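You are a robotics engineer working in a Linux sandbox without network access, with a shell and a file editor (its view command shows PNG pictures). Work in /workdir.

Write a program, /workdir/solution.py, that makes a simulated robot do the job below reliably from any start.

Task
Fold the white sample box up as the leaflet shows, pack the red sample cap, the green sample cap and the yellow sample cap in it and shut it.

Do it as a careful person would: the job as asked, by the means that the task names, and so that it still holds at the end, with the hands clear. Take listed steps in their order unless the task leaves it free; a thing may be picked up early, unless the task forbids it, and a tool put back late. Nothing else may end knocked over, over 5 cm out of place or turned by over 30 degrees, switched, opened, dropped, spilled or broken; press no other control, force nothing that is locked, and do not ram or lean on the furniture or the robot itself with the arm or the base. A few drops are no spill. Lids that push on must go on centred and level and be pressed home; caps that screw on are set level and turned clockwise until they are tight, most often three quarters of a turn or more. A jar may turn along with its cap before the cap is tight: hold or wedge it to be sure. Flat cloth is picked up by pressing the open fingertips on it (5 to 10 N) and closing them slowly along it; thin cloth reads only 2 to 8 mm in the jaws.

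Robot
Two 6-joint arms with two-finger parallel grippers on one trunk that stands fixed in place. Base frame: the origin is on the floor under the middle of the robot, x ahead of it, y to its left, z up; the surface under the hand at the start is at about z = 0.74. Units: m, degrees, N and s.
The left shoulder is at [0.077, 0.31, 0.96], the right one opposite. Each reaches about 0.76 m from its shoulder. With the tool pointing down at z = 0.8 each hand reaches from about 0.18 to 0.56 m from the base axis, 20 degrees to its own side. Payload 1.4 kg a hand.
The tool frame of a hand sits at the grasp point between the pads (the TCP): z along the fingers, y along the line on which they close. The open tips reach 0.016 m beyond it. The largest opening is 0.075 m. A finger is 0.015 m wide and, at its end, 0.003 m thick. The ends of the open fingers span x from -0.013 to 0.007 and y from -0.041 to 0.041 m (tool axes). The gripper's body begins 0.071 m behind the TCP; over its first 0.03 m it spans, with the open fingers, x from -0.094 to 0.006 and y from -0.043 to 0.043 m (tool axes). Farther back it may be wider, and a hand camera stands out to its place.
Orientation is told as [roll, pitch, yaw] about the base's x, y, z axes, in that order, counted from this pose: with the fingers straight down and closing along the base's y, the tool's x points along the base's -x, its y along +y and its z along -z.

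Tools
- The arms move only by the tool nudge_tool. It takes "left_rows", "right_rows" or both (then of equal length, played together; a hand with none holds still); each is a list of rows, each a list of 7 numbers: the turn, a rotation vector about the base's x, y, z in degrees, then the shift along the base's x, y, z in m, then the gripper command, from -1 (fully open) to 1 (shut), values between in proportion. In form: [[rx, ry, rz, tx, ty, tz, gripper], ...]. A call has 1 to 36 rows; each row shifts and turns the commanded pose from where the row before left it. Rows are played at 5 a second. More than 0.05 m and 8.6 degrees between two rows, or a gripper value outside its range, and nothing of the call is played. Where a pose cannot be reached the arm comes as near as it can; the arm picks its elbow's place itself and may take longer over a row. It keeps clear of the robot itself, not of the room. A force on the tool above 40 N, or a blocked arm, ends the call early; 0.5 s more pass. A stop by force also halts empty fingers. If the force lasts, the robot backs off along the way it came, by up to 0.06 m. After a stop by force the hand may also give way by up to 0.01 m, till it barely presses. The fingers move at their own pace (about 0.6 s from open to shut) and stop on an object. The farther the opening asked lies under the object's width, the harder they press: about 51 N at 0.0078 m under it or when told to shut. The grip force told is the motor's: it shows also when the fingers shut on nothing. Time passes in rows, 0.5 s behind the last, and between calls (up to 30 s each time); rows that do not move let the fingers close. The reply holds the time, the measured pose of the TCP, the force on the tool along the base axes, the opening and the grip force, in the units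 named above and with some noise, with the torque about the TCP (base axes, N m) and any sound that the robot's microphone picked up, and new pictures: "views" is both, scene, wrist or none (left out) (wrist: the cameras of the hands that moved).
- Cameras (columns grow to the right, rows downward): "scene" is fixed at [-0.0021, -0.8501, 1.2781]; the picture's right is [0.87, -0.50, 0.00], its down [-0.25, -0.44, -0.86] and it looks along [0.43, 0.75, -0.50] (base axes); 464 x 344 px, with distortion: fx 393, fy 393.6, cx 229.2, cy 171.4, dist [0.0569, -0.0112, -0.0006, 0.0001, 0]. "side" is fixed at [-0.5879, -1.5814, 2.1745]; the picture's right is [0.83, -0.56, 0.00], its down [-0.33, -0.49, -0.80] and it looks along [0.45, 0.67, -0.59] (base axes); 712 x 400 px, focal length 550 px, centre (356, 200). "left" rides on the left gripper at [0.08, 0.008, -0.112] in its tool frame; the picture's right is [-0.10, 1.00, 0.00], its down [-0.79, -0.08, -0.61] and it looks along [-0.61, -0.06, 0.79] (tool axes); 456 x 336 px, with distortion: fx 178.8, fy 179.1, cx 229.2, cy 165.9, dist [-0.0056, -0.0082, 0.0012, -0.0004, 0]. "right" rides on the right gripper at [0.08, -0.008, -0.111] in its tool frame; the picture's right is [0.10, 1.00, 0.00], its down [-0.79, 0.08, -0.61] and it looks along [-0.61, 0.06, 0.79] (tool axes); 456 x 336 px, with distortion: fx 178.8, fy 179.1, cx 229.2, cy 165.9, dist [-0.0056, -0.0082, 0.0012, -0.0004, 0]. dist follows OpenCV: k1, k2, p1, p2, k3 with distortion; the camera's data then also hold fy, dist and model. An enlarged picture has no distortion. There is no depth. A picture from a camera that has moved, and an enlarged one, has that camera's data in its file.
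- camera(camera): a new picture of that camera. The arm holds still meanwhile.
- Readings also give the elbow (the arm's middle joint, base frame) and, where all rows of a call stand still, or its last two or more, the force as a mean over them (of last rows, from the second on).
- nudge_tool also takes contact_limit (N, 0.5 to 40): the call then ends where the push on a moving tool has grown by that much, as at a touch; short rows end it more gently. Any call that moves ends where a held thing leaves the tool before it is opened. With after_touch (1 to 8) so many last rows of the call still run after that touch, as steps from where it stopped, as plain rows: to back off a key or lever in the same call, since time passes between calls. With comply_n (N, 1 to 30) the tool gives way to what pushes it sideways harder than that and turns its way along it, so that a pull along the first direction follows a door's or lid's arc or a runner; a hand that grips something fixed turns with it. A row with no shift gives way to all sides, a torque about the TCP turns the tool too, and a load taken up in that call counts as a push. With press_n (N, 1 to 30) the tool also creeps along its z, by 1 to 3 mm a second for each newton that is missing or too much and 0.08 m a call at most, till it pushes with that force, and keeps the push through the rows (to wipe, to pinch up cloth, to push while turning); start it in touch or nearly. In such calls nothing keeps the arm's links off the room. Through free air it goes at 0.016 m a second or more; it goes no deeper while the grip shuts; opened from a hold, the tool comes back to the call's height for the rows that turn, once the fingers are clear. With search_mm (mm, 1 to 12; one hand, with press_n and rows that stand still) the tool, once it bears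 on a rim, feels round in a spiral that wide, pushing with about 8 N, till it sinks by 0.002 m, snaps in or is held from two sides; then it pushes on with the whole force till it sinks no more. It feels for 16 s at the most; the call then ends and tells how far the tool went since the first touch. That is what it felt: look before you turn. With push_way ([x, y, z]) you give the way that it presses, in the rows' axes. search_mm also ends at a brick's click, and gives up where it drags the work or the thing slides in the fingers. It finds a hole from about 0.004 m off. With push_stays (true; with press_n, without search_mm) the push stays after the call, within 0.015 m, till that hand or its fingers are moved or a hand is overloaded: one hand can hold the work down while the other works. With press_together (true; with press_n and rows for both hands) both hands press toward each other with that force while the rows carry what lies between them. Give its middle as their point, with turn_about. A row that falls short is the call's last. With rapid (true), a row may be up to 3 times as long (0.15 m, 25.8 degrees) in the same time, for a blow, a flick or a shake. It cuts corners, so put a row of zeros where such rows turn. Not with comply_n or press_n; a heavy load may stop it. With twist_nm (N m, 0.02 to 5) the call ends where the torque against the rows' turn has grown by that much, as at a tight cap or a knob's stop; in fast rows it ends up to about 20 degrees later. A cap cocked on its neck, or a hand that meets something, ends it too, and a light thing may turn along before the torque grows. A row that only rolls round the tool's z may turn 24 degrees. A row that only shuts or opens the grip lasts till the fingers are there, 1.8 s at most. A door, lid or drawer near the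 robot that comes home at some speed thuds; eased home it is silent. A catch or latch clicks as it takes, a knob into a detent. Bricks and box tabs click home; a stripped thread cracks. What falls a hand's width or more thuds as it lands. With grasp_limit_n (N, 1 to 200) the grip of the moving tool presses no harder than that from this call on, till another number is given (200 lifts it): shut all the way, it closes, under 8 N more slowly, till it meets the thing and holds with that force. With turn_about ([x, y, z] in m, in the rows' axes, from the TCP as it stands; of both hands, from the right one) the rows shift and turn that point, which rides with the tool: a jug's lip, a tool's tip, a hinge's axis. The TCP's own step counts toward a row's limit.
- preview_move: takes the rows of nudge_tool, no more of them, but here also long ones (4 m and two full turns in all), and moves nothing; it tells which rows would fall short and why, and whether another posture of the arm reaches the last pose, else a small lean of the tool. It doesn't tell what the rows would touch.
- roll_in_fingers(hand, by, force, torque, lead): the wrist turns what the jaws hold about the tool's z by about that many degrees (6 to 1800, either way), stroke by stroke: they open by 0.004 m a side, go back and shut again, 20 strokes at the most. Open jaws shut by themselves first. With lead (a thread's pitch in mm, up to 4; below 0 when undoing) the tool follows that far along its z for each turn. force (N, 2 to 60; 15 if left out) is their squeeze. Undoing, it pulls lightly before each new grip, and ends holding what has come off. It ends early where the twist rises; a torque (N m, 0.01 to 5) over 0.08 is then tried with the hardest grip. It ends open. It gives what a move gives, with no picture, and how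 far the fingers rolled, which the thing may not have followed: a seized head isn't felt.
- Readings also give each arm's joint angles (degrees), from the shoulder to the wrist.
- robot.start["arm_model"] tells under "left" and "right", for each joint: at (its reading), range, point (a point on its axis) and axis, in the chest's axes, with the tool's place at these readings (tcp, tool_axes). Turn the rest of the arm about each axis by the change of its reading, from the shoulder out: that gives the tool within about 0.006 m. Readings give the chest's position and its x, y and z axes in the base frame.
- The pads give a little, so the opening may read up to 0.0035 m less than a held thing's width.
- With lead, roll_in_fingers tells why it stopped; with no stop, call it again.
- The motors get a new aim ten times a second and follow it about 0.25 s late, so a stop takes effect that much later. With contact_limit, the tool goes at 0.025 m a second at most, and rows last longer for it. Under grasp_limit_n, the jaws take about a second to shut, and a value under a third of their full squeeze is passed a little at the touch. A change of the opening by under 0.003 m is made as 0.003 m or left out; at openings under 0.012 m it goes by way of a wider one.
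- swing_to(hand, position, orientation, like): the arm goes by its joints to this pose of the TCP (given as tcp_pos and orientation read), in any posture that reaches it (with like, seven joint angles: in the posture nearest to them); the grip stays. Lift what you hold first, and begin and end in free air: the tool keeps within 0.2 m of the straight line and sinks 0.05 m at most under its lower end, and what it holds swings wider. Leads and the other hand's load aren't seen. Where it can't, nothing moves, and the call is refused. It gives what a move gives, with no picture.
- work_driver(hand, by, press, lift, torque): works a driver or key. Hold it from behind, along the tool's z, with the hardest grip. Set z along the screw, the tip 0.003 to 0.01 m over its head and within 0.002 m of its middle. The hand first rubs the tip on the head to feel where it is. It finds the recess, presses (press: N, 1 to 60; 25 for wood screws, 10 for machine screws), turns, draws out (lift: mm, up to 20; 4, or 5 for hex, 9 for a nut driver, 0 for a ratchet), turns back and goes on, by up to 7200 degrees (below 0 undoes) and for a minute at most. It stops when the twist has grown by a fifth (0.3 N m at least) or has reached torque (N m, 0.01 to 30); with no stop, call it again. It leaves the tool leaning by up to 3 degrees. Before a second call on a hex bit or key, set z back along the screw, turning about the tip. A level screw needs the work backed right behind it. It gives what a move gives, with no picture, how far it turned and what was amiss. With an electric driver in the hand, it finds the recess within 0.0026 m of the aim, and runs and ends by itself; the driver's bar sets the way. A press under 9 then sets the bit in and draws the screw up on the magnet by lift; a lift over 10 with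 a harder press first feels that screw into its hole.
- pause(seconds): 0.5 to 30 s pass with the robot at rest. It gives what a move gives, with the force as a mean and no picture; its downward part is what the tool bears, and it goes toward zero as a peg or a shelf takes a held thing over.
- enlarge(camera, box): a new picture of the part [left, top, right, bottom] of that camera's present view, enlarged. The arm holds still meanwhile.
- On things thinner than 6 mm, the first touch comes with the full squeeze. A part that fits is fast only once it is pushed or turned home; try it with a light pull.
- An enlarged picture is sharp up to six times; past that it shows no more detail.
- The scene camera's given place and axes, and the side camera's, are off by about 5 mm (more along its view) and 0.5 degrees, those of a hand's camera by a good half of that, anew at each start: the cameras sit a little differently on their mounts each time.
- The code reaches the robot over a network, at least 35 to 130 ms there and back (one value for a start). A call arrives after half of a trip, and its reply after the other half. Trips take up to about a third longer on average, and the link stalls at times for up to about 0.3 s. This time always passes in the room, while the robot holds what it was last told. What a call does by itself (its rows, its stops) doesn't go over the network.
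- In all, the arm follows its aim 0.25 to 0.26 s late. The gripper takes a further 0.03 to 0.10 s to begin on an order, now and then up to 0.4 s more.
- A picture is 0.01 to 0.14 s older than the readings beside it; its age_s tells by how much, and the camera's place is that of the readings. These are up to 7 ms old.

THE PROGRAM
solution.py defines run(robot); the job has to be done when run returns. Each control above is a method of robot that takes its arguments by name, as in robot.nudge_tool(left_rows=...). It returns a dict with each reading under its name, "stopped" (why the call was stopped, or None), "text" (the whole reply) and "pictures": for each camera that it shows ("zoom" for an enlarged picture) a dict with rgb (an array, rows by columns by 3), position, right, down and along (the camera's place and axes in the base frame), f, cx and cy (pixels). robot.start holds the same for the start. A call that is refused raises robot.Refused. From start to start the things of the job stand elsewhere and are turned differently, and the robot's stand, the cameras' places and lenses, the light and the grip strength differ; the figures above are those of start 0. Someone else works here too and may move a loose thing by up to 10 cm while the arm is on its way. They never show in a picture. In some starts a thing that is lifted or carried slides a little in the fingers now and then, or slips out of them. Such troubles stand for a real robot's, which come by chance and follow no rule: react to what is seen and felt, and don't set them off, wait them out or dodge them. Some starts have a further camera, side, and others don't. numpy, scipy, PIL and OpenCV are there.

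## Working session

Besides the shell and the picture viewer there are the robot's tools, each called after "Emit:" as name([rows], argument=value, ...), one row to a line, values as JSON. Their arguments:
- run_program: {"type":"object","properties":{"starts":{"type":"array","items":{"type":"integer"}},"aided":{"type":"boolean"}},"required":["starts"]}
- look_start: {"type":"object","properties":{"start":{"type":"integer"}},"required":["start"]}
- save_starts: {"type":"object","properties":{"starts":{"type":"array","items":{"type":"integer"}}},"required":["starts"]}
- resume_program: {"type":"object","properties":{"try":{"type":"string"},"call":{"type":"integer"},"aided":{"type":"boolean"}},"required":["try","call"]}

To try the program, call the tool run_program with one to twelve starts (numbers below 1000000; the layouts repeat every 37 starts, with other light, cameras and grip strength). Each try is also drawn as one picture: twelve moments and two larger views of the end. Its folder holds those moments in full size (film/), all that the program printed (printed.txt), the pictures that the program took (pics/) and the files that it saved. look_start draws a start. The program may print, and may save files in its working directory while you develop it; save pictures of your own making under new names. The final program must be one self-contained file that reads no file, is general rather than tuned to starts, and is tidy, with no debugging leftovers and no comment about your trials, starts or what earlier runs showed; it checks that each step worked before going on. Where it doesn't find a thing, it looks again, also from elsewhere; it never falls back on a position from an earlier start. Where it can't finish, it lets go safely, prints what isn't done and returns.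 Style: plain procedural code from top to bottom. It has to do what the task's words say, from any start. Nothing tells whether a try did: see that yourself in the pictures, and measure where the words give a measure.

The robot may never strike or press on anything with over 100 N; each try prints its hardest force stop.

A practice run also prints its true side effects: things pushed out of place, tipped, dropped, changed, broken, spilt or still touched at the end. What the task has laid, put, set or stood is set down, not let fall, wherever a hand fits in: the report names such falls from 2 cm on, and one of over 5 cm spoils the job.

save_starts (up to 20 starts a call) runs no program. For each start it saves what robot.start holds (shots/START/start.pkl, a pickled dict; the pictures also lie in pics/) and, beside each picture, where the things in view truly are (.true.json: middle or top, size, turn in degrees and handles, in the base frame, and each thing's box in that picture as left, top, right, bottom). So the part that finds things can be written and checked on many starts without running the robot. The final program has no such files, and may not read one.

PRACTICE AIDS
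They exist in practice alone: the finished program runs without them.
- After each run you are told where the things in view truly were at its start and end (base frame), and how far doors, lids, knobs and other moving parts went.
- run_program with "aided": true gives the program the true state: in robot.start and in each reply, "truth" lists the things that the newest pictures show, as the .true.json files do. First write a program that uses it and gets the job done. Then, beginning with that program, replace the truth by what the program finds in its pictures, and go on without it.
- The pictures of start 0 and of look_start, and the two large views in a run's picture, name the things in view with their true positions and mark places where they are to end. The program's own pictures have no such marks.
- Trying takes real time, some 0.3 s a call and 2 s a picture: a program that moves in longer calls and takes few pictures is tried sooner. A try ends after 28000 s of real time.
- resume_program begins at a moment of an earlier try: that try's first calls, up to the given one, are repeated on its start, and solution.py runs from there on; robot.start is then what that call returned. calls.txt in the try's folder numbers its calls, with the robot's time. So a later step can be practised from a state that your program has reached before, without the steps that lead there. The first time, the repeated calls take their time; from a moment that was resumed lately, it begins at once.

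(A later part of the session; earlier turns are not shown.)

```bash
cd /workdir; cat src/c_see.py
```

```text
# ---------------------------------------------------------------- the card

def panel(parent, corners, folds, cuts=()):
    """A convex panel of the flat card; its first edge is its hinge. `cuts` are further edges: start, end, outward."""
    V = np.array(corners, float)
    E = np.roll(V, -1, 0) - V
    N = unit(E[:, ::-1] * [1, -1])
    N *= np.sign(((V - V.mean(0)) * N).sum(1))[:, None]
    edges = [(V[i], E[i], N[i], i in folds) for i in range(len(V))]
    edges += [(np.array(a), np.subtract(b, a), n, False) for a, b, n in cuts]
    rim = []
    for start, e, n, fold in edges:
        k = max(1, int(norm(e) / 5))
        rim += [(*(start + e * (j + 0.5) / k), *n, fold) for j in range(k)]
    return SimpleNamespace(parent=parent, corners=V, normals=N, offsets=(V * N).sum(1), rim=np.array(rim),
                           axis=np.cross(vec(*-N[0]), Z), hinge=vec(*V[0], 1.5))


def band(parent, half, y0, y1, folds, end=None, cuts=()):
    return panel(parent, [(-half, y0), (half, y0), (end or half, y1), (-(end or half), y1)], folds, cuts)


def card_model():
    slots = [((x, -84.5 + 2.4 * s), (x + 36, -84.5 + 2.4 * s), (0, -s)) for x in (-65.5, 29.5) for s in (1, -1)]
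    tabs = [((x, -200), (x + 34, -200), (0, -1)) for x in (-64, 30)]
    card = {'floor': band(None, 86.4, -91.6, 91.6, (0, 1, 2, 3), cuts=slots),
            'front': band('floor', 88, -91.6, -142.6, (0, 2)),
            'top': band('front', 83.5, -142.6, -149.6, (0, 2)),
            'inner': band('top', 83.5, -149.6, -197, (0,), 82, tabs),
            'back': band('floor', 87, 91.6, 142.6, (0, 2)),
            'lid': band('back', 82, 142.6, 316, (0, 1, 2, 3)),
            'flap': band('lid', 77, 316, 359, (0,), 66)}
    inner = card['inner']
    inner.rim = inner.rim[(inner.rim[:, 1] != -197) | (np.abs(np.abs(inner.rim[:, 0]) - 47) > 19)]
    for s in (1, -1):
        def ear(t, end):
            corners = [(89.7, 88.2), (136.1, 88.2), (136.1, 127), (126, end), (89.7, end)]
            return panel(('side', s), np.multiply(corners, (s, t)), (0,))
        wing = [(82, 146), (82, 309), (125.5, 292), (125.5, 196.5), (116, 175), (103, 159), (93, 151.5)]
        side = [(86.4, -88.2), (86.4, 88.2), (138, 88.2), (138, -88.2)]
        card['side', s] = panel('floor', np.multiply(side, (s, 1)), (0, 1, 3))
        card['ear', s, -1], card['ear', s, 1] = ear(-1, 147), ear(1, 145.5)
        card['wing', s] = panel('lid', np.multiply(wing, (s, 1)), (0,))
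    return card


CARD = card_model()
PANELS = list(CARD)
HINGES = PANELS[1:]


def carried_by(name):
    """The panel and all that hang on it."""
    return [name] + [k for n in HINGES if CARD[n].parent == name for k in carried_by(n)]


def panel_frames(angles):
    F = {'floor': np.eye(4)}
    for n in HINGES:
        F[n] = F[CARD[n].parent] @ turn_about(CARD[n].hinge, CARD[n].axis * angles[n])
    return F


def card_corners(angles):
    F = panel_frames(angles)
    return [apply(F[n], np.c_[p.corners, np.full(len(p.corners), 1.5)]) for n, p in CARD.items()]


def first_hit(F, eye, P, own, grow):
    """How far along the rays from the eye to P (1 at P) another panel is met."""
    nearest = np.full(len(P), np.inf)
    for j, (n, p) in enumerate(CARD.items()):
        e, D = apply(inv(F[n]), eye), (P - eye) @ F[n][:3, :3]
        t = (1.5 - e[2]) / np.where(np.abs(D[:, 2]) < 1e-6, 1e-6, D[:, 2])
        inside = ((e[:2] + t[:, None] * D[:, :2]) @ p.normals.T < p.offsets + grow).all(1)
        nearest = np.where(inside & (t > 0) & (own != j), np.minimum(nearest, t), nearest)
    return nearest


def outline(view, C, angles, leave_out=()):
    """Points at which a camera at C sees white card end against the table or a cut edge. Undersides are too dark."""
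    F, eye, rows = panel_frames(angles), C[:3, 3], []
    for j, (n, p) in enumerate(CARD.items()):
        e, k = apply(inv(F[n]), eye), len(p.rim)
        up = np.sign(e[2] - 1.5)
        if n not in leave_out and up * F[n][2, 2] > -0.4:
            P, N = np.c_[p.rim[:, :2], np.full(k, 1.5 + 1.5 * up)], np.c_[p.rim[:, 2:4], np.zeros(k)]
            out = unit(np.cross(np.cross(N, Z), e - P))
            out *= np.sign(np.einsum('ni,ni->n', out, N - 0.05 * up * Z))[:, None]
            rows.append(np.c_[apply(F[n], P), apply(F[n], P - 3 * up * Z), out @ F[n][:3, :3].T, np.full(k, j),
                              p.rim[:, 4], -3 * up * out[:, 2], 45 * (out * N).sum(1)])
    A = np.vstack(rows)
    Q = apply(inv(C), A[:, :3])
    A = A[(Q[:, 2] > 20) & (np.abs(Q[:, :2]).max(1) < 1.6 * Q[:, 2]) & (sample(view.hidden, project(view, Q), 1) < 0.01)]
    P, back, out, (own, fold, cut_width, face_width) = A[:, :3], A[:, 3:6], A[:, 6:9], A[:, 9:].T
    far = norm(P - eye, axis=1)
    pixel = far / view.f
    aside = 3 * out * pixel[:, None]
    seen = first_hit(F, eye, P, own, 1) > 1 - 2.5 / far
    cut = (fold == 0) & (cut_width > 1.2 * pixel) & (first_hit(F, eye, (P + 2 * back) / 3, own, 0.3) > 1 - 1 / far)
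    white = (face_width > 3 * pixel) | np.isfinite(first_hit(F, eye, P - aside, own, -1))
    first = seen & white & (cut | np.isinf(first_hit(F, eye, P + aside, own, 1)))
    behind = first_hit(F, eye, back + aside, own, -1)
    second = seen & cut & np.isfinite(behind) & (behind > 1 + 8 / far)
    ok = np.r_[np.flatnonzero(first), np.flatnonzero(second)]
    P, out = np.vstack([P[first], back[second]]), np.vstack([out[first], -out[second]])
    Q = apply(inv(C), P)
    U = project(view, Q)
    D = np.stack([(project(view, Q + 0.01 * r) - U) / 0.01 for r in C[:3, :3]], -1)
    across = unit(np.einsum('nij,nj->ni', D, np.cross(out, P - eye))[:, ::-1] * [1, -1])
    across *= np.sign(np.einsum('ni,nij,nj->n', across, D, out))[:, None]
    return SimpleNamespace(P=P, U=U, across=across, gradient=np.einsum('ni,nij->nj', across, D), frames=F,
                           panel=own[ok].astype(int), noise=np.hypot(0.6, (0.5 + 0.5 * fold[ok]) / pixel[ok]))


# ---------------------------------------------------------------- pictures

def project(view, Q):
    z = np.maximum(Q[..., 2], 1e-6)
    x, y = np.clip(Q[..., 0] / z, -1.9, 1.9), np.clip(Q[..., 1] / z, -1.9, 1.9)
    k1, k2, p1, p2, k3 = view.dist
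    r = x * x + y * y
    return np.stack([view.f * (x * k + 2 * p1 * x * y + p2 * (r + 2 * x * x)) + view.cx,
                     view.fy * (y * k + p1 * (r + 2 * y * y) + 2 * p2 * x * y) + view.cy], -1)


def sample(image, U, outside=0):
    V = U.reshape(-1, 2).astype(np.float32)
    grid = np.vstack([V, np.zeros((1000 - len(V) % 1000, 2), np.float32)]).reshape(-1, 1000, 2)
    values = cv2.remap(image.astype(np.float32), grid, None, cv2.INTER_LINEAR, borderValue=outside)
    return values.ravel()[:len(V)].reshape(U.shape[:-1])


def peak_shift(profile, i):
    k = np.arange(len(i))
    i = np.clip(i, 1, profile.shape[1] - 2)
    a, b, c = profile[k, i - 1], profile[k, i], profile[k, i + 1]
    return np.clip(0.5 * (a - c) / np.minimum(a - 2 * b + c, -1e-6), -1, 1)


def make_view(h, picture):
    """A picture split into what tells white card from brown table, with the robot's own parts masked."""
    rgb = cv2.GaussianBlur(picture['rgb'].astype(np.float32), (0, 0), 0.6)
    R, G, B = rgb.transpose(2, 0, 1)
    warm, off = (R - B) / (R + B + 20), np.abs(G - (R + B) / 2)
    brown = (warm > 0.19) & (warm < 0.6) & (off < 0.2 * (R - B))
    ratio = np.median(B[brown] / R[brown]) if brown.sum() > 500 else 0.45
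    view = SimpleNamespace(h=h, T=read_pose(h), q=read_joints(h), w=opening(h), rgb=rgb, warm=warm, brown=brown,
                           white=B - ratio * R, pale=(np.abs(warm - 0.02) < 0.14) & (off < 0.08 * G + 4) & (G > 85),
                           f=picture['f'], fy=picture.get('fy', picture['f']), cx=picture['cx'], cy=picture['cy'],
                           dist=picture.get('dist', np.zeros(5)))
    if h not in S.mount:
        axes = nearest_rotation(np.array([picture[k] for k in ('right', 'down', 'along')]).T)
        S.mount[h] = inv(view.T) @ frame(axes, np.array(picture['position']) * 1000)
    if view.w > 50 and len(S.mounts_seen[h]) < 5:
        S.mounts_seen[h].append(fit_mount(view))
        places, weights = zip(*S.mounts_seen[h])
        S.mount[h][:3, 3] = np.average(places, 0, np.array(weights) ** 8 + 1e-9)
    o = other(h)
    T, points, _ = forward(o, read_joints(o))
    cube = 40 * np.array([(x, y, z) for x in (1, -1) for y in (1, -1) for z in (1, -1)])
    wrist = apply(T, (-44, 0, -150))
    links = [np.vstack([a + cube, b + cube]) for a, b in ((wrist, points[3]), (points[3], points[2]))]
    theirs = [apply(T, P) for P in hand_parts(opening(o)) + [CAMERA_BODY]] + links
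    mask = np.zeros(R.shape, np.uint8)
    for P in hand_parts(view.w) + [apply(inv(view.T), P) for P in theirs]:
        Q = apply(inv(S.mount[h]), P)
        Q = Q[Q[:, 2] > 3]
        if len(Q) > 2:
            cv2.fillConvexPoly(mask, cv2.convexHull(project(view, Q).round().astype(np.int32)), 1)
    view.hidden = cv2.dilate(mask, np.ones((5, 5), np.uint8)).astype(np.float32)
    return view


def take_view(h):
    """A picture lags behind a move, so the arm rests first."""
    call('pause', seconds=0.5)
    return make_view(h, call('camera', camera=h)['pictures'][h])


def camera_pose(view, x=None):
    return true_pose(view.h, view.T, view.q, x) @ S.mount[view.h]


def fit_mount(view):
    """Where the camera truly sits on its hand, from the outline of the open fingers; and how well that fits."""
    zi, zo = np.arange(14, -21, -3.), np.arange(14, -29, -3.)
    inner = np.c_[np.interp(-zi, [-14, -8, 20], [-7, -13, -38.4]), np.interp(-zi, [-14, 0, 20], [0.3, 0.6, 1.8]), zi]
    outer = np.c_[6 + 0 * zo, np.interp(-zo, [-14, -8, 11, 28], [2.8, 4, 7.3, 14.3]), zo]
    P = np.vstack([inner, outer, (6, 1.2, 14.9)]) + view.w / 2 * Y
    along = np.array([(0.68, 0, 0.73)] * len(zi) + [(0, -0.25, 0.97)] * len(zo) + [Y])
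    out = np.array([-Y] * len(zi) + [Y] * len(zo) + [Z])
    P, along, out = [np.vstack([A, A * [1, -1, 1]]) for A in (P, along, out)]
    M, x = S.mount[view.h], vec()

    def pixels(x, P):
        return project(view, apply(inv(M), P) - x)

    for reach in (10, 7, 4, 3, 3):
        U, t = pixels(x, P), np.arange(-reach, reach + 0.1, 0.5)
        n = unit((pixels(x, P + along) - U)[:, ::-1] * [1, -1])
        n *= np.sign(((pixels(x, P + out) - U) * n).sum(1))[:, None]
        deep, inside, outside = [sample(view.rgb[..., 0], U[:, None] + (t + d)[:, None] * n[:, None])
                                 for d in (-2, -0.8, 0.8)]
        rise = (outside - inside) * (deep < 115)
        r = t[rise.argmax(1)] + 0.5 * peak_shift(rise, rise.argmax(1))
        J, d = np.stack([((pixels(x + e, P) - U) * n).sum(1) for e in np.eye(3)], 1), vec()
        for scale in (0.5, 0.3, 0.2, 0.15):
            w = np.clip(rise.max(1) / 25, 0, 1) ** 2 / (1 + ((r - J @ d) / (scale * reach)) ** 2)
            d = np.linalg.solve(J.T @ (J * w[:, None]) + 0.01 * np.eye(3), J.T @ (w * r) - 0.01 * x)
        x = x + d
    return apply(M, x), (np.abs(r - J @ d) < 0.7).mean()


def find_edges(view, o, spread):
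    """For each outline point: how far across the outline a step from white to brown or dark lies, and how clear it is."""
    t = np.arange(-np.ceil(2.5 * spread.max()) - 2, np.ceil(2.5 * spread.max()) + 2.5)
    G = o.U[:, None] + t[:, None] * o.across[:, None]
    white, warm, red, t = sample(view.white, G), sample(view.warm, G), sample(view.rgb[..., 0], G), t[2:-2]
    drop, inside = white[:, 1:-3] - white[:, 3:-1], np.minimum(warm[:, :-4], warm[:, 1:-3])
    browner = (np.maximum(warm[:, 3:-1], warm[:, 4:]) - inside) / 0.08
    darker = (0.75 - red[:, 4:] / (red[:, :-4] + 1)) / 0.15 * (red[:, :-4] > 80)
    tint = np.clip(np.maximum(browner, darker), 0, 1)
    clear = np.clip(5 * drop / (np.maximum(white[:, :-4], white[:, 1:-3]).clip(0) + 25), 0, 1) * tint
    clear *= (inside < 0.17) & (sample(view.hidden, G, 1)[:, 2:-2] < 0.01) & (np.abs(t) <= 2.5 * spread[:, None] + 0.5)
    clear[:, 1:-1] *= (drop[:, 1:-1] >= drop[:, :-2]) & (drop[:, 1:-1] > drop[:, 2:])
    clear[:, [0, -1]] = 0
    i = (clear * np.exp(-0.5 * (t / (1.6 * spread[:, None])) ** 2)).argmax(1)
    return t[i] + peak_shift(drop, i), clear[np.arange(len(i)), i]


def unknown_panels(but=None):
    return [k for n in S.unknown if n != but for k in carried_by(n)]


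def fit_card(view, C0, cov, seed=0):
    """Refine the camera's pose in the box frame, and the doubtful hinge angles, on the card's edges.

    With a seed the fit begins at a random one of the likely poses.
    """
    leave_out = unknown_panels()
    free = [n for n in HINGES if S.doubt[n] > 0 and n not in leave_out]
    moves = np.array([[p in carried_by(n) for n in free] for p in PANELS], float)
    prior = np.diag([0.] * 6 + [S.doubt[n] ** -2. for n in free])
    prior[:6, :6] = inv(cov)
    unsure = inv(prior)
    x = bool(seed) * np.linalg.cholesky(unsure) @ np.random.default_rng(seed).normal(size=len(prior))

    def posed(x):
        return SimpleNamespace(C=frame(rot(x[3:6]) @ C0[:3, :3], C0[:3, 3] + x[:3]), shift=x[:6], hits=0, share=0, score=0,
                               angles={**S.angle, **{n: S.angle[n] + a for n, a in zip(free, x[6:])}})

    fit = posed(x)
    for turn in range(10):
        o = outline(view, fit.C, fit.angles, leave_out)
        if len(o.P) < 10:
            return fit
        swings = [np.cross(o.frames[n][:3, :3] @ CARD[n].axis, o.P - apply(o.frames[n], CARD[n].hinge)) for n in free]
        J = np.column_stack([-o.gradient, np.radians(np.cross(o.gradient, o.P - fit.C[:3, 3]))]
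                            + [np.radians((s * o.gradient).sum(1)) * moves[o.panel, i] for i, s in enumerate(swings)])
        spread = np.clip(np.sqrt(np.einsum('ni,ij,nj->n', J, unsure, J)), 1.2, 9)
        r, clear = find_edges(view, o, spread)
        d = np.zeros(len(x))
        for scale in (1, 0.7, 0.5, 0.35, 0.35):
            w = clear / (6 * o.noise ** 2) / (1 + ((r - J @ d) / np.maximum(scale * spread, 1.5 * o.noise)) ** 2) ** 2
            post = inv(J.T @ (J * w[:, None]) + prior)
            d = post @ (J.T @ (w * r) - prior @ x)
        x, unsure = x + d, 0.25 * unsure + post
        fit = posed(x)
        if turn >= 3 and np.abs(J @ d).max() < 0.3 and spread.max() < 2.5:
            break
    hit = (clear > 0.15) & (np.abs(r - J @ d) < 2.2 * o.noise)
    fit.cov, fit.doubt = post[:6, :6], dict(zip(free, np.sqrt(np.diag(post))[6:]))
    fit.hits, fit.share, fit.score = hit.sum(), hit.mean(), hit.sum() - (~hit).sum() - x @ prior @ x
    return fit


def scan_hinge(view, C, name):
    """The angle of a hinge, out of all it may have, that fits the picture best."""
    angles = np.arange(*S.unknown[name], 2.5)
    scores = -np.minimum(((angles - S.angle[name]) / 12) ** 2, 3)
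    for i, a in enumerate(angles):
        o = outline(view, C, {**S.angle, name: a}, unknown_panels(but=name))
        if len(o.P):
            r, clear = find_edges(view, o, np.full(len(o.P), 1.4))
            scores[i] += (np.minimum(2 * clear, 1) * np.exp(-0.5 * (r / (o.noise + 1)) ** 2) - 0.35).sum()
    rivals = scores[np.abs(angles - angles[scores.argmax()]) > 15]
    return angles[scores.argmax()], scores.max() - (rivals.max() if len(rivals) else -np.inf)


def expect(name, angle, doubt=3, anywhere=None):
    """Note what a hinge should have come to; `anywhere` is the range in which to search for it."""
    S.angle[name], S.doubt[name] = angle, doubt
    if anywhere:
        S.unknown[name] = anywhere


def may_have_moved(mm, degrees):
    S.cov[:3, :3] += np.diag([mm, mm, degrees]) ** 2


def predicted_camera(view):
    """The camera's pose in the box frame, how it depends on the estimate, and the estimate's covariance."""
    part = ARM_PART[view.h]
    rest = np.arange(part.stop - 6, part.stop)
    x, cov = S.estimate.copy(), S.cov.copy()
    x[rest], cov[rest], cov[:, rest] = 0, 0, 0
    cov[rest, rest] = ARM_SPREAD[-6:] ** 2
    C, H = inv(box_frame(x)) @ camera_pose(view, x), np.zeros((6, len(x)))
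    for i in [0, 1, 2, 3, *range(part.start, part.stop)]:
        y = x + 0.05 * np.eye(len(x))[i]
        D = inv(box_frame(y)) @ camera_pose(view, y)
        H[:, i] = np.r_[(D - C)[:3, 3], rotvec(D @ inv(C))] / 0.05
    return C, H, x, cov


def fits(fit):
    return fit.hits >= 30 and fit.share > 0.62 or fit.hits >= 15 and fit.share > 0.85


def best_fit(view, C, H, cov):
    """Fit the card where it should be; if that isn't clearly right, also from other guesses and as if it had slid."""
    best = None
    for seed, (mm, degrees) in enumerate([(2, 0.7)] * 4 + [(14, 4)] * 20):
        prior = cov + np.diag(np.r_[mm, mm, degrees, np.zeros(len(cov) - 3)] ** 2)
        fit = fit_card(view, C, H @ prior @ H.T, seed * (seed != 4))
        fit.prior, fit.score = prior, fit.score - 0.7 * mm - 3 * bool(seed)
        if best is None or (fits(fit), fit.score) > (fits(best), best.score):
            best = fit
        if best.share > 0.88 and best.hits > 60:
            break
    return best


def absorb(view):
    """Update the box, the hinges and the arm's errors from a view. False if the card isn't where it was expected."""
    C, H, x, cov = predicted_camera(view)
    fit = best_fit(view, C, H, cov)
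    if not fits(fit):
        return False
    scanned = [n for n in HINGES if n in S.unknown]
    for name in scanned:
        if name not in unknown_panels(but=name):
            angle, margin = scan_hinge(view, fit.C, name)
            if margin > 3.5:
                expect(name, angle)
                del S.unknown[name]
    if len(S.unknown) < len(scanned):
        again = best_fit(view, C, H, cov)
        fit = again if fits(again) else fit
    V = H @ fit.prior @ H.T
    gain = fit.prior @ H.T @ inv(V)
    S.estimate, S.cov = x + gain @ fit.shift, fit.prior + gain @ (fit.cov - V) @ gain.T
    S.angle = dict(fit.angles)
    S.doubt.update({n: max(d, 1.) for n, d in fit.doubt.items()})
    for h in HANDS:
        if S.holding[h]:
            S.held_at = apply(box_frame(), where(h))
    return True


GRID_X, GRID_Y, CELL = np.arange(60, 900, 5.), np.arange(-850, 600, 5.), 5.
GRID = np.stack(np.meshgrid(GRID_X, GRID_Y, indexing='ij'), -1)


def from_above(view, image):
    """A picture laid on the table's plane; zero where the view shows nothing of it."""
    Q = apply(inv(camera_pose(view)), np.dstack([GRID, np.full(GRID.shape[:2], S.estimate[3])]))
    U = project(view, Q)
    good = (Q[..., 2] > 20) & (np.abs(Q[..., :2]).max(-1) < 1.6 * Q[..., 2]) & (norm(Q, axis=-1) < 720)
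    return sample(image, U) * good * (sample(view.hidden, U, 1) < 0.01)


def draw(polygons, origin, shape):
    mask = np.zeros(shape, np.uint8)
    for P in polygons:
        cv2.fillConvexPoly(mask, ((P[:, :2] - origin)[:, ::-1] / CELL * 16).round().astype(np.int32), 1, shift=4)
    return mask


def grown(mask, mm):
    return cv2.distanceTransform((mask == 0).astype(np.uint8), cv2.DIST_L2, 5) * CELL <= mm


def search(view, yaws):
    """Look for the box anywhere in a view, by its shape against the table, and take the place that fits best."""
    seen = from_above(view, view.pale * 1. - view.brown).astype(np.float32)
    seen = np.pad(seen, 80)
    eye = apply(inv(box_frame()), camera_pose(view)[:3, 3])
    shadow = [eye + (P - eye) * eye[2] / np.maximum(eye[2] - P[:, 2:], 0.4 * eye[2]) for P in card_corners(S.angle)]
    found = []
    for yaw in yaws:
        inside = draw([P @ rot(yaw * Z).T for P in shadow], -400, (161, 161)) > 0
        shape = 0.25 * inside + 0.75 * (inside & grown(~inside, 25)) - (grown(inside, 25) & ~inside)
        score = cv2.matchTemplate(seen, shape.astype(np.float32), cv2.TM_CCORR)
        found.append((score.max(), *GRID[np.unravel_index(score.argmax(), score.shape)], yaw))
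    before, tried = (S.estimate.copy(), S.cov.copy()), []
    S.cov[:3], S.cov[:, :3] = 0, 0
    may_have_moved(12, 3)
    for _, *place in sorted(found, reverse=True):
        if len(tried) < 4 and all(abs(wrap(place[2] - t[2][2])) > 12 for t in tried):
            S.estimate[:3] = place
            C, H, _, cov = predicted_camera(view)
            fit = fit_card(view, C, H @ cov @ H.T)
            tried.append((fits(fit), fit.hits * fit.share, place))
    good, score, S.estimate[:3] = max(tried)
    if good and score > 60 and absorb(view):
        return True
    S.estimate, S.cov = before
    return False


def look(h, all_folds=False):
    """Look at the box, from higher up and from the sides if need be, and come back."""
    start, here = S.sent[h], Aim(where(h), hand_in_box(h)[:3, :3], S.sent[h][1])
    for d in (vec(), vec(0, 0, 40), vec(45, 0, 55), vec(-45, 0, 55)):
        if d.any():
            a = shifted(here, d)._replace(R=eased(h, shifted(here, d), most=18))
            if not in_reach(h, a):
                continue
            move(h, a, step=30, wait=1)
        if absorb(take_view(h)) and not (all_folds and S.unknown):
            if d.any() and not all_folds:
                play({h: [start]}, wait=1)
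            return
    raise Mishap('the %s camera does not see the box and its folds' % h)


def inspect(h):
    look(h, all_folds=True)


def colour_mask(view, colour):
    R, G, B = view.rgb.transpose(2, 0, 1)
    mask = {'red': (R > 40) & (R - G > 0.42 * R) & (np.abs(G - B) < 0.26 * (R - B)),
            'green': (G > 25) & (G - R > 0.15 * G) & (G - B > 0.2 * G),
            'yellow': (R > 50) & (G - B > 0.46 * R) & (G > 0.66 * R) & (G < 1.1 * R)}[colour]
    return cv2.morphologyEx((mask & (view.hidden == 0)).astype(np.uint8), cv2.MORPH_CLOSE, np.ones((3, 3), np.uint8))


def find_cap(view, colour):
    """The middle of an upright cap of that colour on the table, from the rays that graze it, and how much is seen.

    The cap's outer wall takes on the table's colour, so an outline that falls short there counts for little.
    """
    C, best = camera_pose(view), (None, 0)
    K = np.array([[view.f, 0, view.cx], [0, view.fy, view.cy], [0, 0, 1]])
    covered = cv2.dilate(view.hidden, np.ones((5, 5), np.uint8))
    for contour in cv2.findContours(colour_mask(view, colour), cv2.RETR_EXTERNAL, cv2.CHAIN_APPROX_NONE)[0]:
        U = contour[:, 0].astype(float)
        U = U[(sample(covered, U + 2, 1) + sample(covered, U - 2, 1)) < 0.01]
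        if len(U) < 20:
            continue
        rays = np.c_[cv2.undistortPoints(U[:, None], K, np.array(view.dist, float))[:, 0], np.ones(len(U))] @ C[:3, :3].T
        if rays[:, 2].max() > -0.2:
            continue
        low, high = [(C[:3, 3] + rays * (S.estimate[3] + z - C[2, 3]) / rays[:, 2:])[:, :2] for z in (1, CAP_HEIGHT)]
        middle = (low + high).mean(0) / 2
        pixel = norm(vec(*middle, S.estimate[3]) - C[:3, 3]) / view.f
        for scale in (20, 20, 12, 8, 5, 3, 2, 2, 2, 2):
            t = np.clip(((middle - low) * (high - low)).sum(1) / (((high - low) ** 2).sum(1) + 1e-6), 0, 1)
            d = low + t[:, None] * (high - low) - middle
            r, n = norm(d, axis=1) - CAP_RADIUS + 0.5 * pixel, unit(d)
            wall_missed = (t < 0.9) & (r < -pixel)
            w = np.where(wall_missed, 0.03, 1) / (1 + (r / scale) ** 2) ** 2
            middle = middle + np.linalg.solve(n.T @ (n * w[:, None]) + 0.5 * np.eye(2), n.T @ (w * r))
        near = np.abs(r) < 1.5 + 1.2 * pixel
        share = len(np.unique(np.arctan2(*n[near].T) // (np.pi / 12))) / 24
        if near.mean() > 0.4 and pixel < 4.2 and middle[0] > S.edge and share > best[1]:
            best = middle, share
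    return best
```

```bash
cd /workdir; cat dev/build.py; cat dev/hook.py 2>/dev/null | head -150; cat dev/x5.py; ls dev
```

```text
"""build.py [final] | [last=N] [from=RUN:STEP|RUN:vCALL] [quiet] [extra=file]"""
import sys,glob,pickle
src=''.join(open(f).read() for f in sorted(glob.glob('/workdir/src/*.py')))
A=dict((a.split('=')+[1])[:2] for a in sys.argv[1:])
if 'final' not in A:
    run,step=A.get('from',':0').split(':')
    if run:
        run=glob.glob('/workdir/runs/'+(run.replace('.','_start') if '.' in run else run+'*'))[0].split('/')[-1]
        if step[0]=='v': print('resume',run,'call',step[1:]); step='-'+step[1:]
        else: print('resume',run,'call',pickle.load(open('/workdir/runs/%s/ck.pkl'%run,'rb'))[int(step)]['n'])
    src+='\nFROM_RUN,FROM_STEP,LAST_STEP,VERBOSE=%r,%s,%s,%s\n'%(run,step,A.get('last',99),'quiet' not in A)+open('/workdir/dev/hook.py').read()
    if 'extra' in A: src+=open(A['extra']).read()
compile(src,'solution.py','exec'); open('/workdir/solution.py','w').write(src)


# ================================================================ DEV HOOK (not part of the final program)
import pickle as _pk, sys as _sys, time as _time, os as _os, traceback as _tb
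np.set_printoptions(suppress=True, linewidth=220)
D = SimpleNamespace(n=0, truth=None, log=open('log.txt', 'w'), ck={}, views=[], step=0, rows=[])
def P_(*a): print(*a); L_(*a)
def L_(*a): print(*a, file=D.log); D.log.flush()
_SHORT = {('side', 1): 'rs', ('side', -1): 'ls', ('ear', 1, -1): 'rfe', ('ear', 1, 1): 'rbe', ('ear', -1, -1): 'lfe', ('ear', -1, 1): 'lbe',
          'front': 'fw', 'top': 'wt', 'inner': 'iw', 'back': 'bw', 'lid': 'l', 'flap': 'lf', ('wing', 1): 'rlw', ('wing', -1): 'llw'}
def _truth(r):
    if 'truth' not in r: return None
    L = r['truth'] if isinstance(r['truth'], list) else r['truth']['things']
    return {''.join(w[0] for w in t['name'].replace('white sample box', '').split()) if 'white sample box' in t['name'] else t['name']: t for t in L}
def _stack():
    return '/'.join(f.name for f in _tb.extract_stack()[:-2] if f.name in globals() and f.name[0] != '_' and f.name not in ('run', 'do_job', 'achieve', 'call', 'play', 'move'))
_call = call
def call(name, **kw):
    r = _call(name, **kw); D.n += 1
    D.rows.append((D.n, name, _stack(), {k: v for k, v in kw.items()}, {k: v for k, v in r.items() if k not in ('pictures', 'text', 'truth')}, S.estimate.copy(), dict(S.angle), dict(S.sent)))
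    if 'truth' in r: D.truth = _truth(r)
    if r.get('stopped'): L_('#%d STOP' % D.n, _stack(), r['stopped'][:90])
    for k in r:
        if 'heard' in k: (L_ if 'click' in r[k] else P_)('#%d HEARD' % D.n, _stack(), r[k])
        if 'reach' in k: L_('#%d REACH' % D.n, _stack(), k[:50], str(r[k])[:110])
    if name == 'nudge_tool':
        L_('  #%d' % D.n, _stack(), *['%s %s w%.0f F%s' % (h[0], where(h).round(0), opening(h), (np.array(r[h + '_contact_force']) @ box_frame()[:3, :3]).round(0)) for h in HANDS if h + '_rows' in kw])
    return r
_learn = learn
def learn(h, a, *k, **kw):
    L_('     lag', h[0], (a.P - where(h, a.at)).round(1), 'aim', a.P.round(0)); return _learn(h, a, *k, **kw)
def state(T=None):
    out = 'box %.0f,%.0f,%.0f' % (*S.estimate[:2], S.estimate[2] % 360)
    if T and '' in T: out += ' (%.0f,%.0f,%.0f)' % (*np.array(T['']['centre'][:2]) * 1000, T['']['yaw'] % 360)
    for n, k in _SHORT.items():
        t = T.get(k, {}).get('now') if T else None
        if abs(S.angle[n]) > 1 or n in S.unknown or (t is not None and abs(t) > 1):
            out += ' %s=%.0f%s%s' % (k, S.angle[n], '?' * (n in S.unknown), '' if t is None or abs(t - S.angle[n]) < 2.5 else '(%.0f)' % t)
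    return out
_make_view = make_view
def make_view(h, picture):
    v = _make_view(h, picture); v.truth = D.truth; v.n = D.n; v.picture = picture; v.reading = {k: x for k, x in S.reading.items() if k not in ('pictures', 'text', 'truth')}
    D.views.append(dict(n=D.n, h=h, picture={k: x for k, x in picture.items() if k != 'rgb'} | dict(png=cv2.imencode('.png', picture['rgb'])[1]), reading=v.reading, truth=D.truth, stack=_stack(), S=_snap())); return v
_best_fit = best_fit
def best_fit(*a, **k):
    D.fit = _best_fit(*a, **k); return D.fit
_absorb = absorb
def absorb(view):
    ok = _absorb(view); L_('#%d SEE' % view.n, view.h[0], _stack(), 'ok' if ok else 'NO', '%d/%.2f' % (D.fit.hits, D.fit.share), state(view.truth)); return ok
_see_caps = see_caps
def see_caps(views):
    seen = _see_caps(views); T = views[-1].truth or {}
    L_('#%d CAPS' % D.n, *['%s %s%s' % (c, S.caps[c].round(0), (np.array(T[c + ' sample cap']['centre'][:2]) * 1000).round(0) if c + ' sample cap' in T else '') for c in seen]); return seen
def _snap(): return _pk.dumps({k: v for k, v in S.__dict__.items() if k not in ('robot', 'reading', 'holding', 'bare')} | dict(holding={h: a and tuple(a) for h, a in S.holding.items()}))
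_achieve = achieve
def achieve(what, done, action, *a, **k):
    D.step += 1
    if D.step < FROM_STEP: return
    if D.step > LAST_STEP: raise SystemExit
    D.ck[D.step] = dict(n=D.n, S=_snap(), bare=S.bare, reading={k: x for k, x in S.reading.items() if k not in ('pictures', 'text', 'truth')})
    n = D.n; L_('==== step', D.step, 'call', D.n, what); count = [0]
    def act(*x): count[0] += 1; return action(*x)
    try: _achieve(what, done, act, *a, **k)
    finally:
        L_('%d@%d %s x%d:' % (D.step, n, what, count[0]), state(D.truth))
        if VERBOSE: print('%d@%d %s x%d:' % (D.step, n, what, count[0]), state(D.truth))
        elif count[0] > 1: print('%d@%d x%d' % (D.step, n, count[0]))
_survey = survey
def survey():
    if FROM_STEP: return
    _survey(); (P_ if VERBOSE else L_)('edge %.0f right %.0f' % (S.edge, S.right_end), S.tray_spot, S.lid_spot, state(D.truth), {c: m.round(0).tolist() for c, m in S.caps.items()})
_begin = begin
def begin(robot):
    if not FROM_STEP:
        D.truth = _truth(robot.start); return _begin(robot)
    k = _pk.load(open('/workdir/runs/%s/ck.pkl' % FROM_RUN, 'rb')); D.ck = {i: v for i, v in k.items() if i < FROM_STEP or FROM_STEP < 0}
    k = k[FROM_STEP] if FROM_STEP > 0 else dict([v for v in _pk.load(open('/workdir/runs/%s/views.pkl' % FROM_RUN, 'rb')) if v['n'] == -FROM_STEP][0], bare=k[max(k)]['bare'])
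    S.__dict__.update(_pk.loads(k['S'])); S.holding = {h: a and Aim(*a) for h, a in S.holding.items()}
    S.robot, S.reading, S.bare, D.n = robot, k['reading'], k['bare'], k['n']
_run = run
def run(robot):
    try: _run(robot)
    except SystemExit: pass
    finally:
        _pk.dump(D.ck, open('ck.pkl', 'wb')); _pk.dump(D.rows, open('rows.pkl', 'wb')); _pk.dump(D.views, open('views.pkl', 'wb'))
        P_('calls', D.n, 'clock', S.reading['clock'])
import builtins; _print = builtins.print
def print(*a, **k):
    if not k and str(a[0])[:7] in ('Trouble', 'While b', 'The job'): a = ('#%d' % D.n, ' '.join(map(str, a))[:130]); _print(*a, file=D.log)
    _print(*a, **k)
def T_(tag=''):
    call('camera', camera='scene'); P_(tag, ' '.join('%s%s F%s' % (h[0], where(h).round(0), (np.array(S.reading[h + '_contact_force']) @ box_frame()[:3, :3]).round(0)) for h in HANDS).replace('. ', ' ').replace('.]', ']').replace('  ', ' ').replace('  ', ' '),
       '(%.0f,%.0f,%.1f)' % (*np.array(D.truth['']['centre'][:2]) * 1000, D.truth['']['yaw'] % 360), *['%s=%.0f' % (k, D.truth[k]['now']) for k in _SHORT.values() if k in D.truth and abs(D.truth[k].get('now', 0)) > 1])
_play0 = play
def play(*a, **k):
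    _play0(*a, **k)
    if 'move_cap' in _stack() and 'pull_cap' not in _stack() and 'park' not in _stack():
        call('pause', seconds=0.5); call('camera', camera='left'); T = D.truth; t = T.get('yellow sample cap')
        P_('#%d w%.1f' % (D.n, opening('left')), true_pose('left', read_pose('left'), read_joints('left'))[:3, 3].round(0), t and (np.array(t['centre']) * 1000).round(0), t and t['size'])
L.py
base.py
body.pkl
build.py
chk.py
cm.py
dry.py
e1.py
e10.py
e11.py
e12.py
e13.py
e14.py
e15.py
e2.py
e3.py
e4.py
e5.py
e6.py
e7.py
e8.py
e9.py
fit11.pkl
fit2.pkl
fit7.pkl
fitkp.py
geo.py
hook.py
kin.py
lay.py
lg.sh
lib.py
mont.py
offs.py
ops.py
ov.py
pn.py
q.py
sm.sh
sub.py
t1.py
t2.py
t3.py
t4.py
t5.py
t6.py
t7.py
t8.py
top.npy
v0.py
v1.py
v2.py
v3.py
v4.py
v5.py
v6.py
v7.py
v8.py
vis.py
x1.py
x2.py
x3.py
x4.py
x5.py
```

```bash
cd /workdir; cat dev/lay.py | head -40; cat dev/L.py; cat dev/sub.py; sed -n 1,60p dev/dry.py; ls shots | tr '\n' ' '
```

```text
import json,glob,numpy as np
def layout(s):
    T={}
    for f in glob.glob('/workdir/shots/%d/pics/*.true.json'%s):
        d=json.load(open(f)); d=d if isinstance(d,list) else d.get('things',d)
        for t in d: T[t['name']]=t
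    return T
if __name__=='__main__':
    L=[]
    for s in range(37):
        T=layout(s); c=lambda n:np.array(T[n].get('centre',T[n].get('top')))*1000 if n in T else np.full(3,np.nan)
        b=c('white sample box'); j=c('purple paste jar'); lf=c('box leaflet')
        L.append((j[0]-45,s,'%2d xe %3.0f jar y %3.0f teal %4.0f,%3.0f box %3.0f,%4.0f,%3.0f,%3.0f leaf %3.0f,%4.0f,%4.0f caps %s'%(s,j[0]-45,j[1],*c('teal box')[:2],b[0],b[1],b[2],T['white sample box']['yaw']%360,lf[0],lf[1],T.get('box leaflet',{}).get('yaw',np.nan),' '.join('%3.0f,%3.0f'%tuple(c(k+' sample cap')[:2]) for k in('red','green','yellow')))))
    for l in sorted(L,key=lambda l:(np.nan_to_num(l[0]),l[1])): print(l[2])
    print(layout(0)['teal box'],layout(2).get('box leaflet'),layout(0)['red sample cap'])
"""offline access to the program and to a run's records"""
import sys,glob,pickle,types,os
os.chdir('/workdir')
exec(''.join(open(f).read() for f in sorted(glob.glob('/workdir/src/*.py'))))
np.set_printoptions(suppress=True,linewidth=220)
def rundir(r): return sorted(glob.glob("/workdir/runs/%s"%(r.replace(".","_start") if "." in r else r+"*")))[0]
def load(r,what): return pickle.load(open(rundir(r)+'/%s.pkl'%what,'rb'))
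def restore(blob,reading=None):
    S.__dict__.update(pickle.loads(blob)); S.holding={h:a and Aim(*a) for h,a in S.holding.items()}
    if reading: S.reading=reading
def _chain(a,b,r,n): return [(*(np.array(a,float)+(np.array(b,float)-a)*t),r) for t in np.linspace(0,1,n)]
_BODY=np.array([(x,y,-75,13) for x in(-84,-58,-32,-6) for y in(-31,0,31)]+_chain((-44,0,-112),(-44,0,-175),29,4)+_chain((0,0,-150),(60,0,-131),9,4)+[(90,0,-121,19)],float)
_FINGER=np.array([(0,1.6,13,3),(0,2,4,4),(-10,2,4,4),(1,3,-9,5),(-22,3,-9,5),(1,6,-24,6),(-18,6,-24,6),(-36,6,-24,6),(-4,13,-50,11),(-30,13,-50,11),(-52,13,-48,11),(-72,13,-56,10),(-88,13,-60,8)],float)
def spheres(h,q,w):
    T,pts,axs=forward(h,q)
    F=_FINGER+[0,w/2,0,0]; H=np.vstack([F,F*[1,-1,1,1],_BODY]); H=np.c_[apply(T,H[:,:3]),H[:,3]]
    out=(pts[4]-pts[5])@axs[4]; o=axs[4]*np.sign(out); c=pts[4]-o*abs(out)
    wrist=[(*(c+o*40),36),(*(c+o*66),36),(*c,30),(*pts[3],36),(*((pts[3]+c+o*70)/2),28)]
    A=np.vstack([H,wrist,_chain(pts[2],pts[3],33,8)[:-1],_chain(pts[1],pts[2],36,8)])
    return A,['finger']*26+['rail']*12+['motor']*4+['cam']*5+['wrist']*5+['fore']*7+['upper']*8
def arm_gap(ql,wl,qr,wr):
    A,na=spheres('left',ql,wl); B,nb=spheres('right',qr,wr)
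    G=norm(A[:,None,:3]-B[None,:,:3],axis=2)-A[:,None,3]-B[None,:,3]; i,j=np.unravel_index(G.argmin(),G.shape)
    return '%4.0f %s/%s'%(G.min(),na[i],nb[j])
def sub(f,*pairs):
    s=open('/workdir/src/'+f).read()
    for a,b in zip(pairs[::2],pairs[1::2]):
        assert a in s,(f,a); s=s.replace(a,b)
    open('/workdir/src/'+f,'w').write(s)
"""dry.py [edge ...] [only=regex]: gaps and joint margins of every op, without the simulator"""
exec(open('/workdir/dev/L.py').read())
import traceback,re,collections
WANT={}; REC=collections.OrderedDict(); NOW={}; WIDTH={}
_command=command
def command(h,a):
    T,w=_command(h,a); WANT[T.tobytes()]=wanted_pose(a); return T,w
def stack(): return '/'.join(f.name for f in traceback.extract_stack()[1:] if f.name in globals() and f.name not in('stack','play','move','settle','trace','achieve','do_job','note'))
def read_pose(h): return NOW[h]
def read_joints(h): return inverse(h,NOW[h])[0]
def opening(h):
    s=stack(); w=S.sent[h][1]
    return w if w>0 else 62 if 'crease' in s and not S.holding[h] else 9 if 'carry' in s else 57 if 'move_cap' in s else 3 if 'lift_lid' in s else 0
def slab(A): return (norm(np.maximum(np.maximum([-999,-420,790]-A[:,:3],A[:,:3]-[150,420,860]),0),axis=1)-A[:,3]).min()
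def note(key,v,txt=''):
    d=REC.setdefault((TAG[0],stack()),{})
    if key not in d or v<d[key][0]: d[key]=(v,txt)
def play(goals,step=20,turn=8,wait=0,**o):
    C={h:steps_to(h,G,30,12) for h,G in goals.items()}; sent=dict(S.sent); Wp={}
    for h,G in goals.items():
        out=[]; last=NOW[h]; lc=sent[h][0]
        for T,w in G:
            S.sent[h]=lc,w; n=len(steps_to(h,[(T,w)],30,12)); Wn=WANT.get(T.tobytes(),T); out+=[part_way(last,Wn,i/n) for i in range(1,n+1)]; last=Wn; lc=T
        Wp[h]=out
    S.sent=sent
    for i in range(max(map(len,C.values()))):
        for h in C: j=min(i,len(C[h])-1); S.sent[h]=C[h][j]; NOW[h]=Wp[h][j]
        if not re.search(ONLY,TAG[0]): continue
        Q={}
        for kind,T in(('c',{h:S.sent[h][0] for h in HANDS}),('m',NOW)):
            q={h:inverse(h,T[h]) for h in HANDS}; w={h:max(S.sent[h][1],0) for h in HANDS}
            g=arm_gap(q['left'][0],w['left'],q['right'][0],w['right']).split(); note('gap'+kind,float(g[0]),g[1])
            for h in C:
                m=np.abs(q[h][0][:,None]-S.arm[h].range).min(1); m[2]-=15
                note('lim'+kind,m.min()-q[h][1],'%s%d'%(h[0],m.argmin())); A=spheres(h,q[h][0],w[h])[0]; note('slab'+kind,slab(A[:52]))
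                U=A[-8:]; H=A[:52]; note('own',(norm(H[:,None,:3]-U[None,:,:3],axis=2)-H[:,None,3]-U[None,:,3]).min())
                if kind=='c': note('off',150-norm((S.sent[h][0]-NOW[h])[:3,3]))
def call(name,**k): return {}
def look(h): S.unknown.clear()
def inspect(h): S.unknown.clear()
def take_view(h): pass
def see_caps(v): return COLOURS
def take_stock(h): return False
TAG=['']; A=[a for a in sys.argv[1:] if '=' not in a]; ONLY=dict(a.split('=') for a in sys.argv[1:] if '=' in a).get('only','')
def achieve(what,done,action,*a,tries=0):
    TAG[0]='%s%s'%(action.__name__,a)
    if action.__name__!='<lambda>' or not done(): action(*a,0)
    S.unknown.clear()
    if action.__name__=='roll_front': S.angle.update(front=90,top=81,inner=98)
def clear_caps(): pass
for edge in [int(a) for a in A] or [190,290,340]:
    z=pickle.load(open('shots/2/start.pkl','rb')); NOW.update({h:np.eye(4) for h in HANDS}); begin(types.SimpleNamespace(start=z)); REC.clear()
    for h,y in(('left',330),('right',-330)): NOW[h]=frame(POINTING_DOWN,(270,y,960)); S.sent[h]=NOW[h],75
    def survey():
        S.edge,S.right_end=edge-8,-600; S.bare=GRID[...,0]>edge; choose_spots(int(os.environ.get('YT',300))); S.estimate[:3]=S.tray_spot+[float(v) for v in os.environ.get('D','0,0,0').split(',')]
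        S.caps=dict(zip(COLOURS,np.array([(300.,200),(450,130),(560,150)])))
    do_job(); print('edge',edge,S.tray_spot,S.lid_spot)
    for (t,s),d in REC.items():
        bad=['%s=%.0f %s'%(k,*v) for k,v in d.items() if v[0]<dict(gapc=20,gapm=15,limc=5,limm=5,slabc=25,slabm=20,own=12,off=25)[k]]
        if bad: print('  ',t,s.split('/',1)[-1],' '.join(bad))
0 1 10 11 12 13 14 15 16 17 18 19 2 20 21 22 23 24 25 26 27 28 29 3 30 31 32 33 34 35 36 4 5 6 7 8 9 
```

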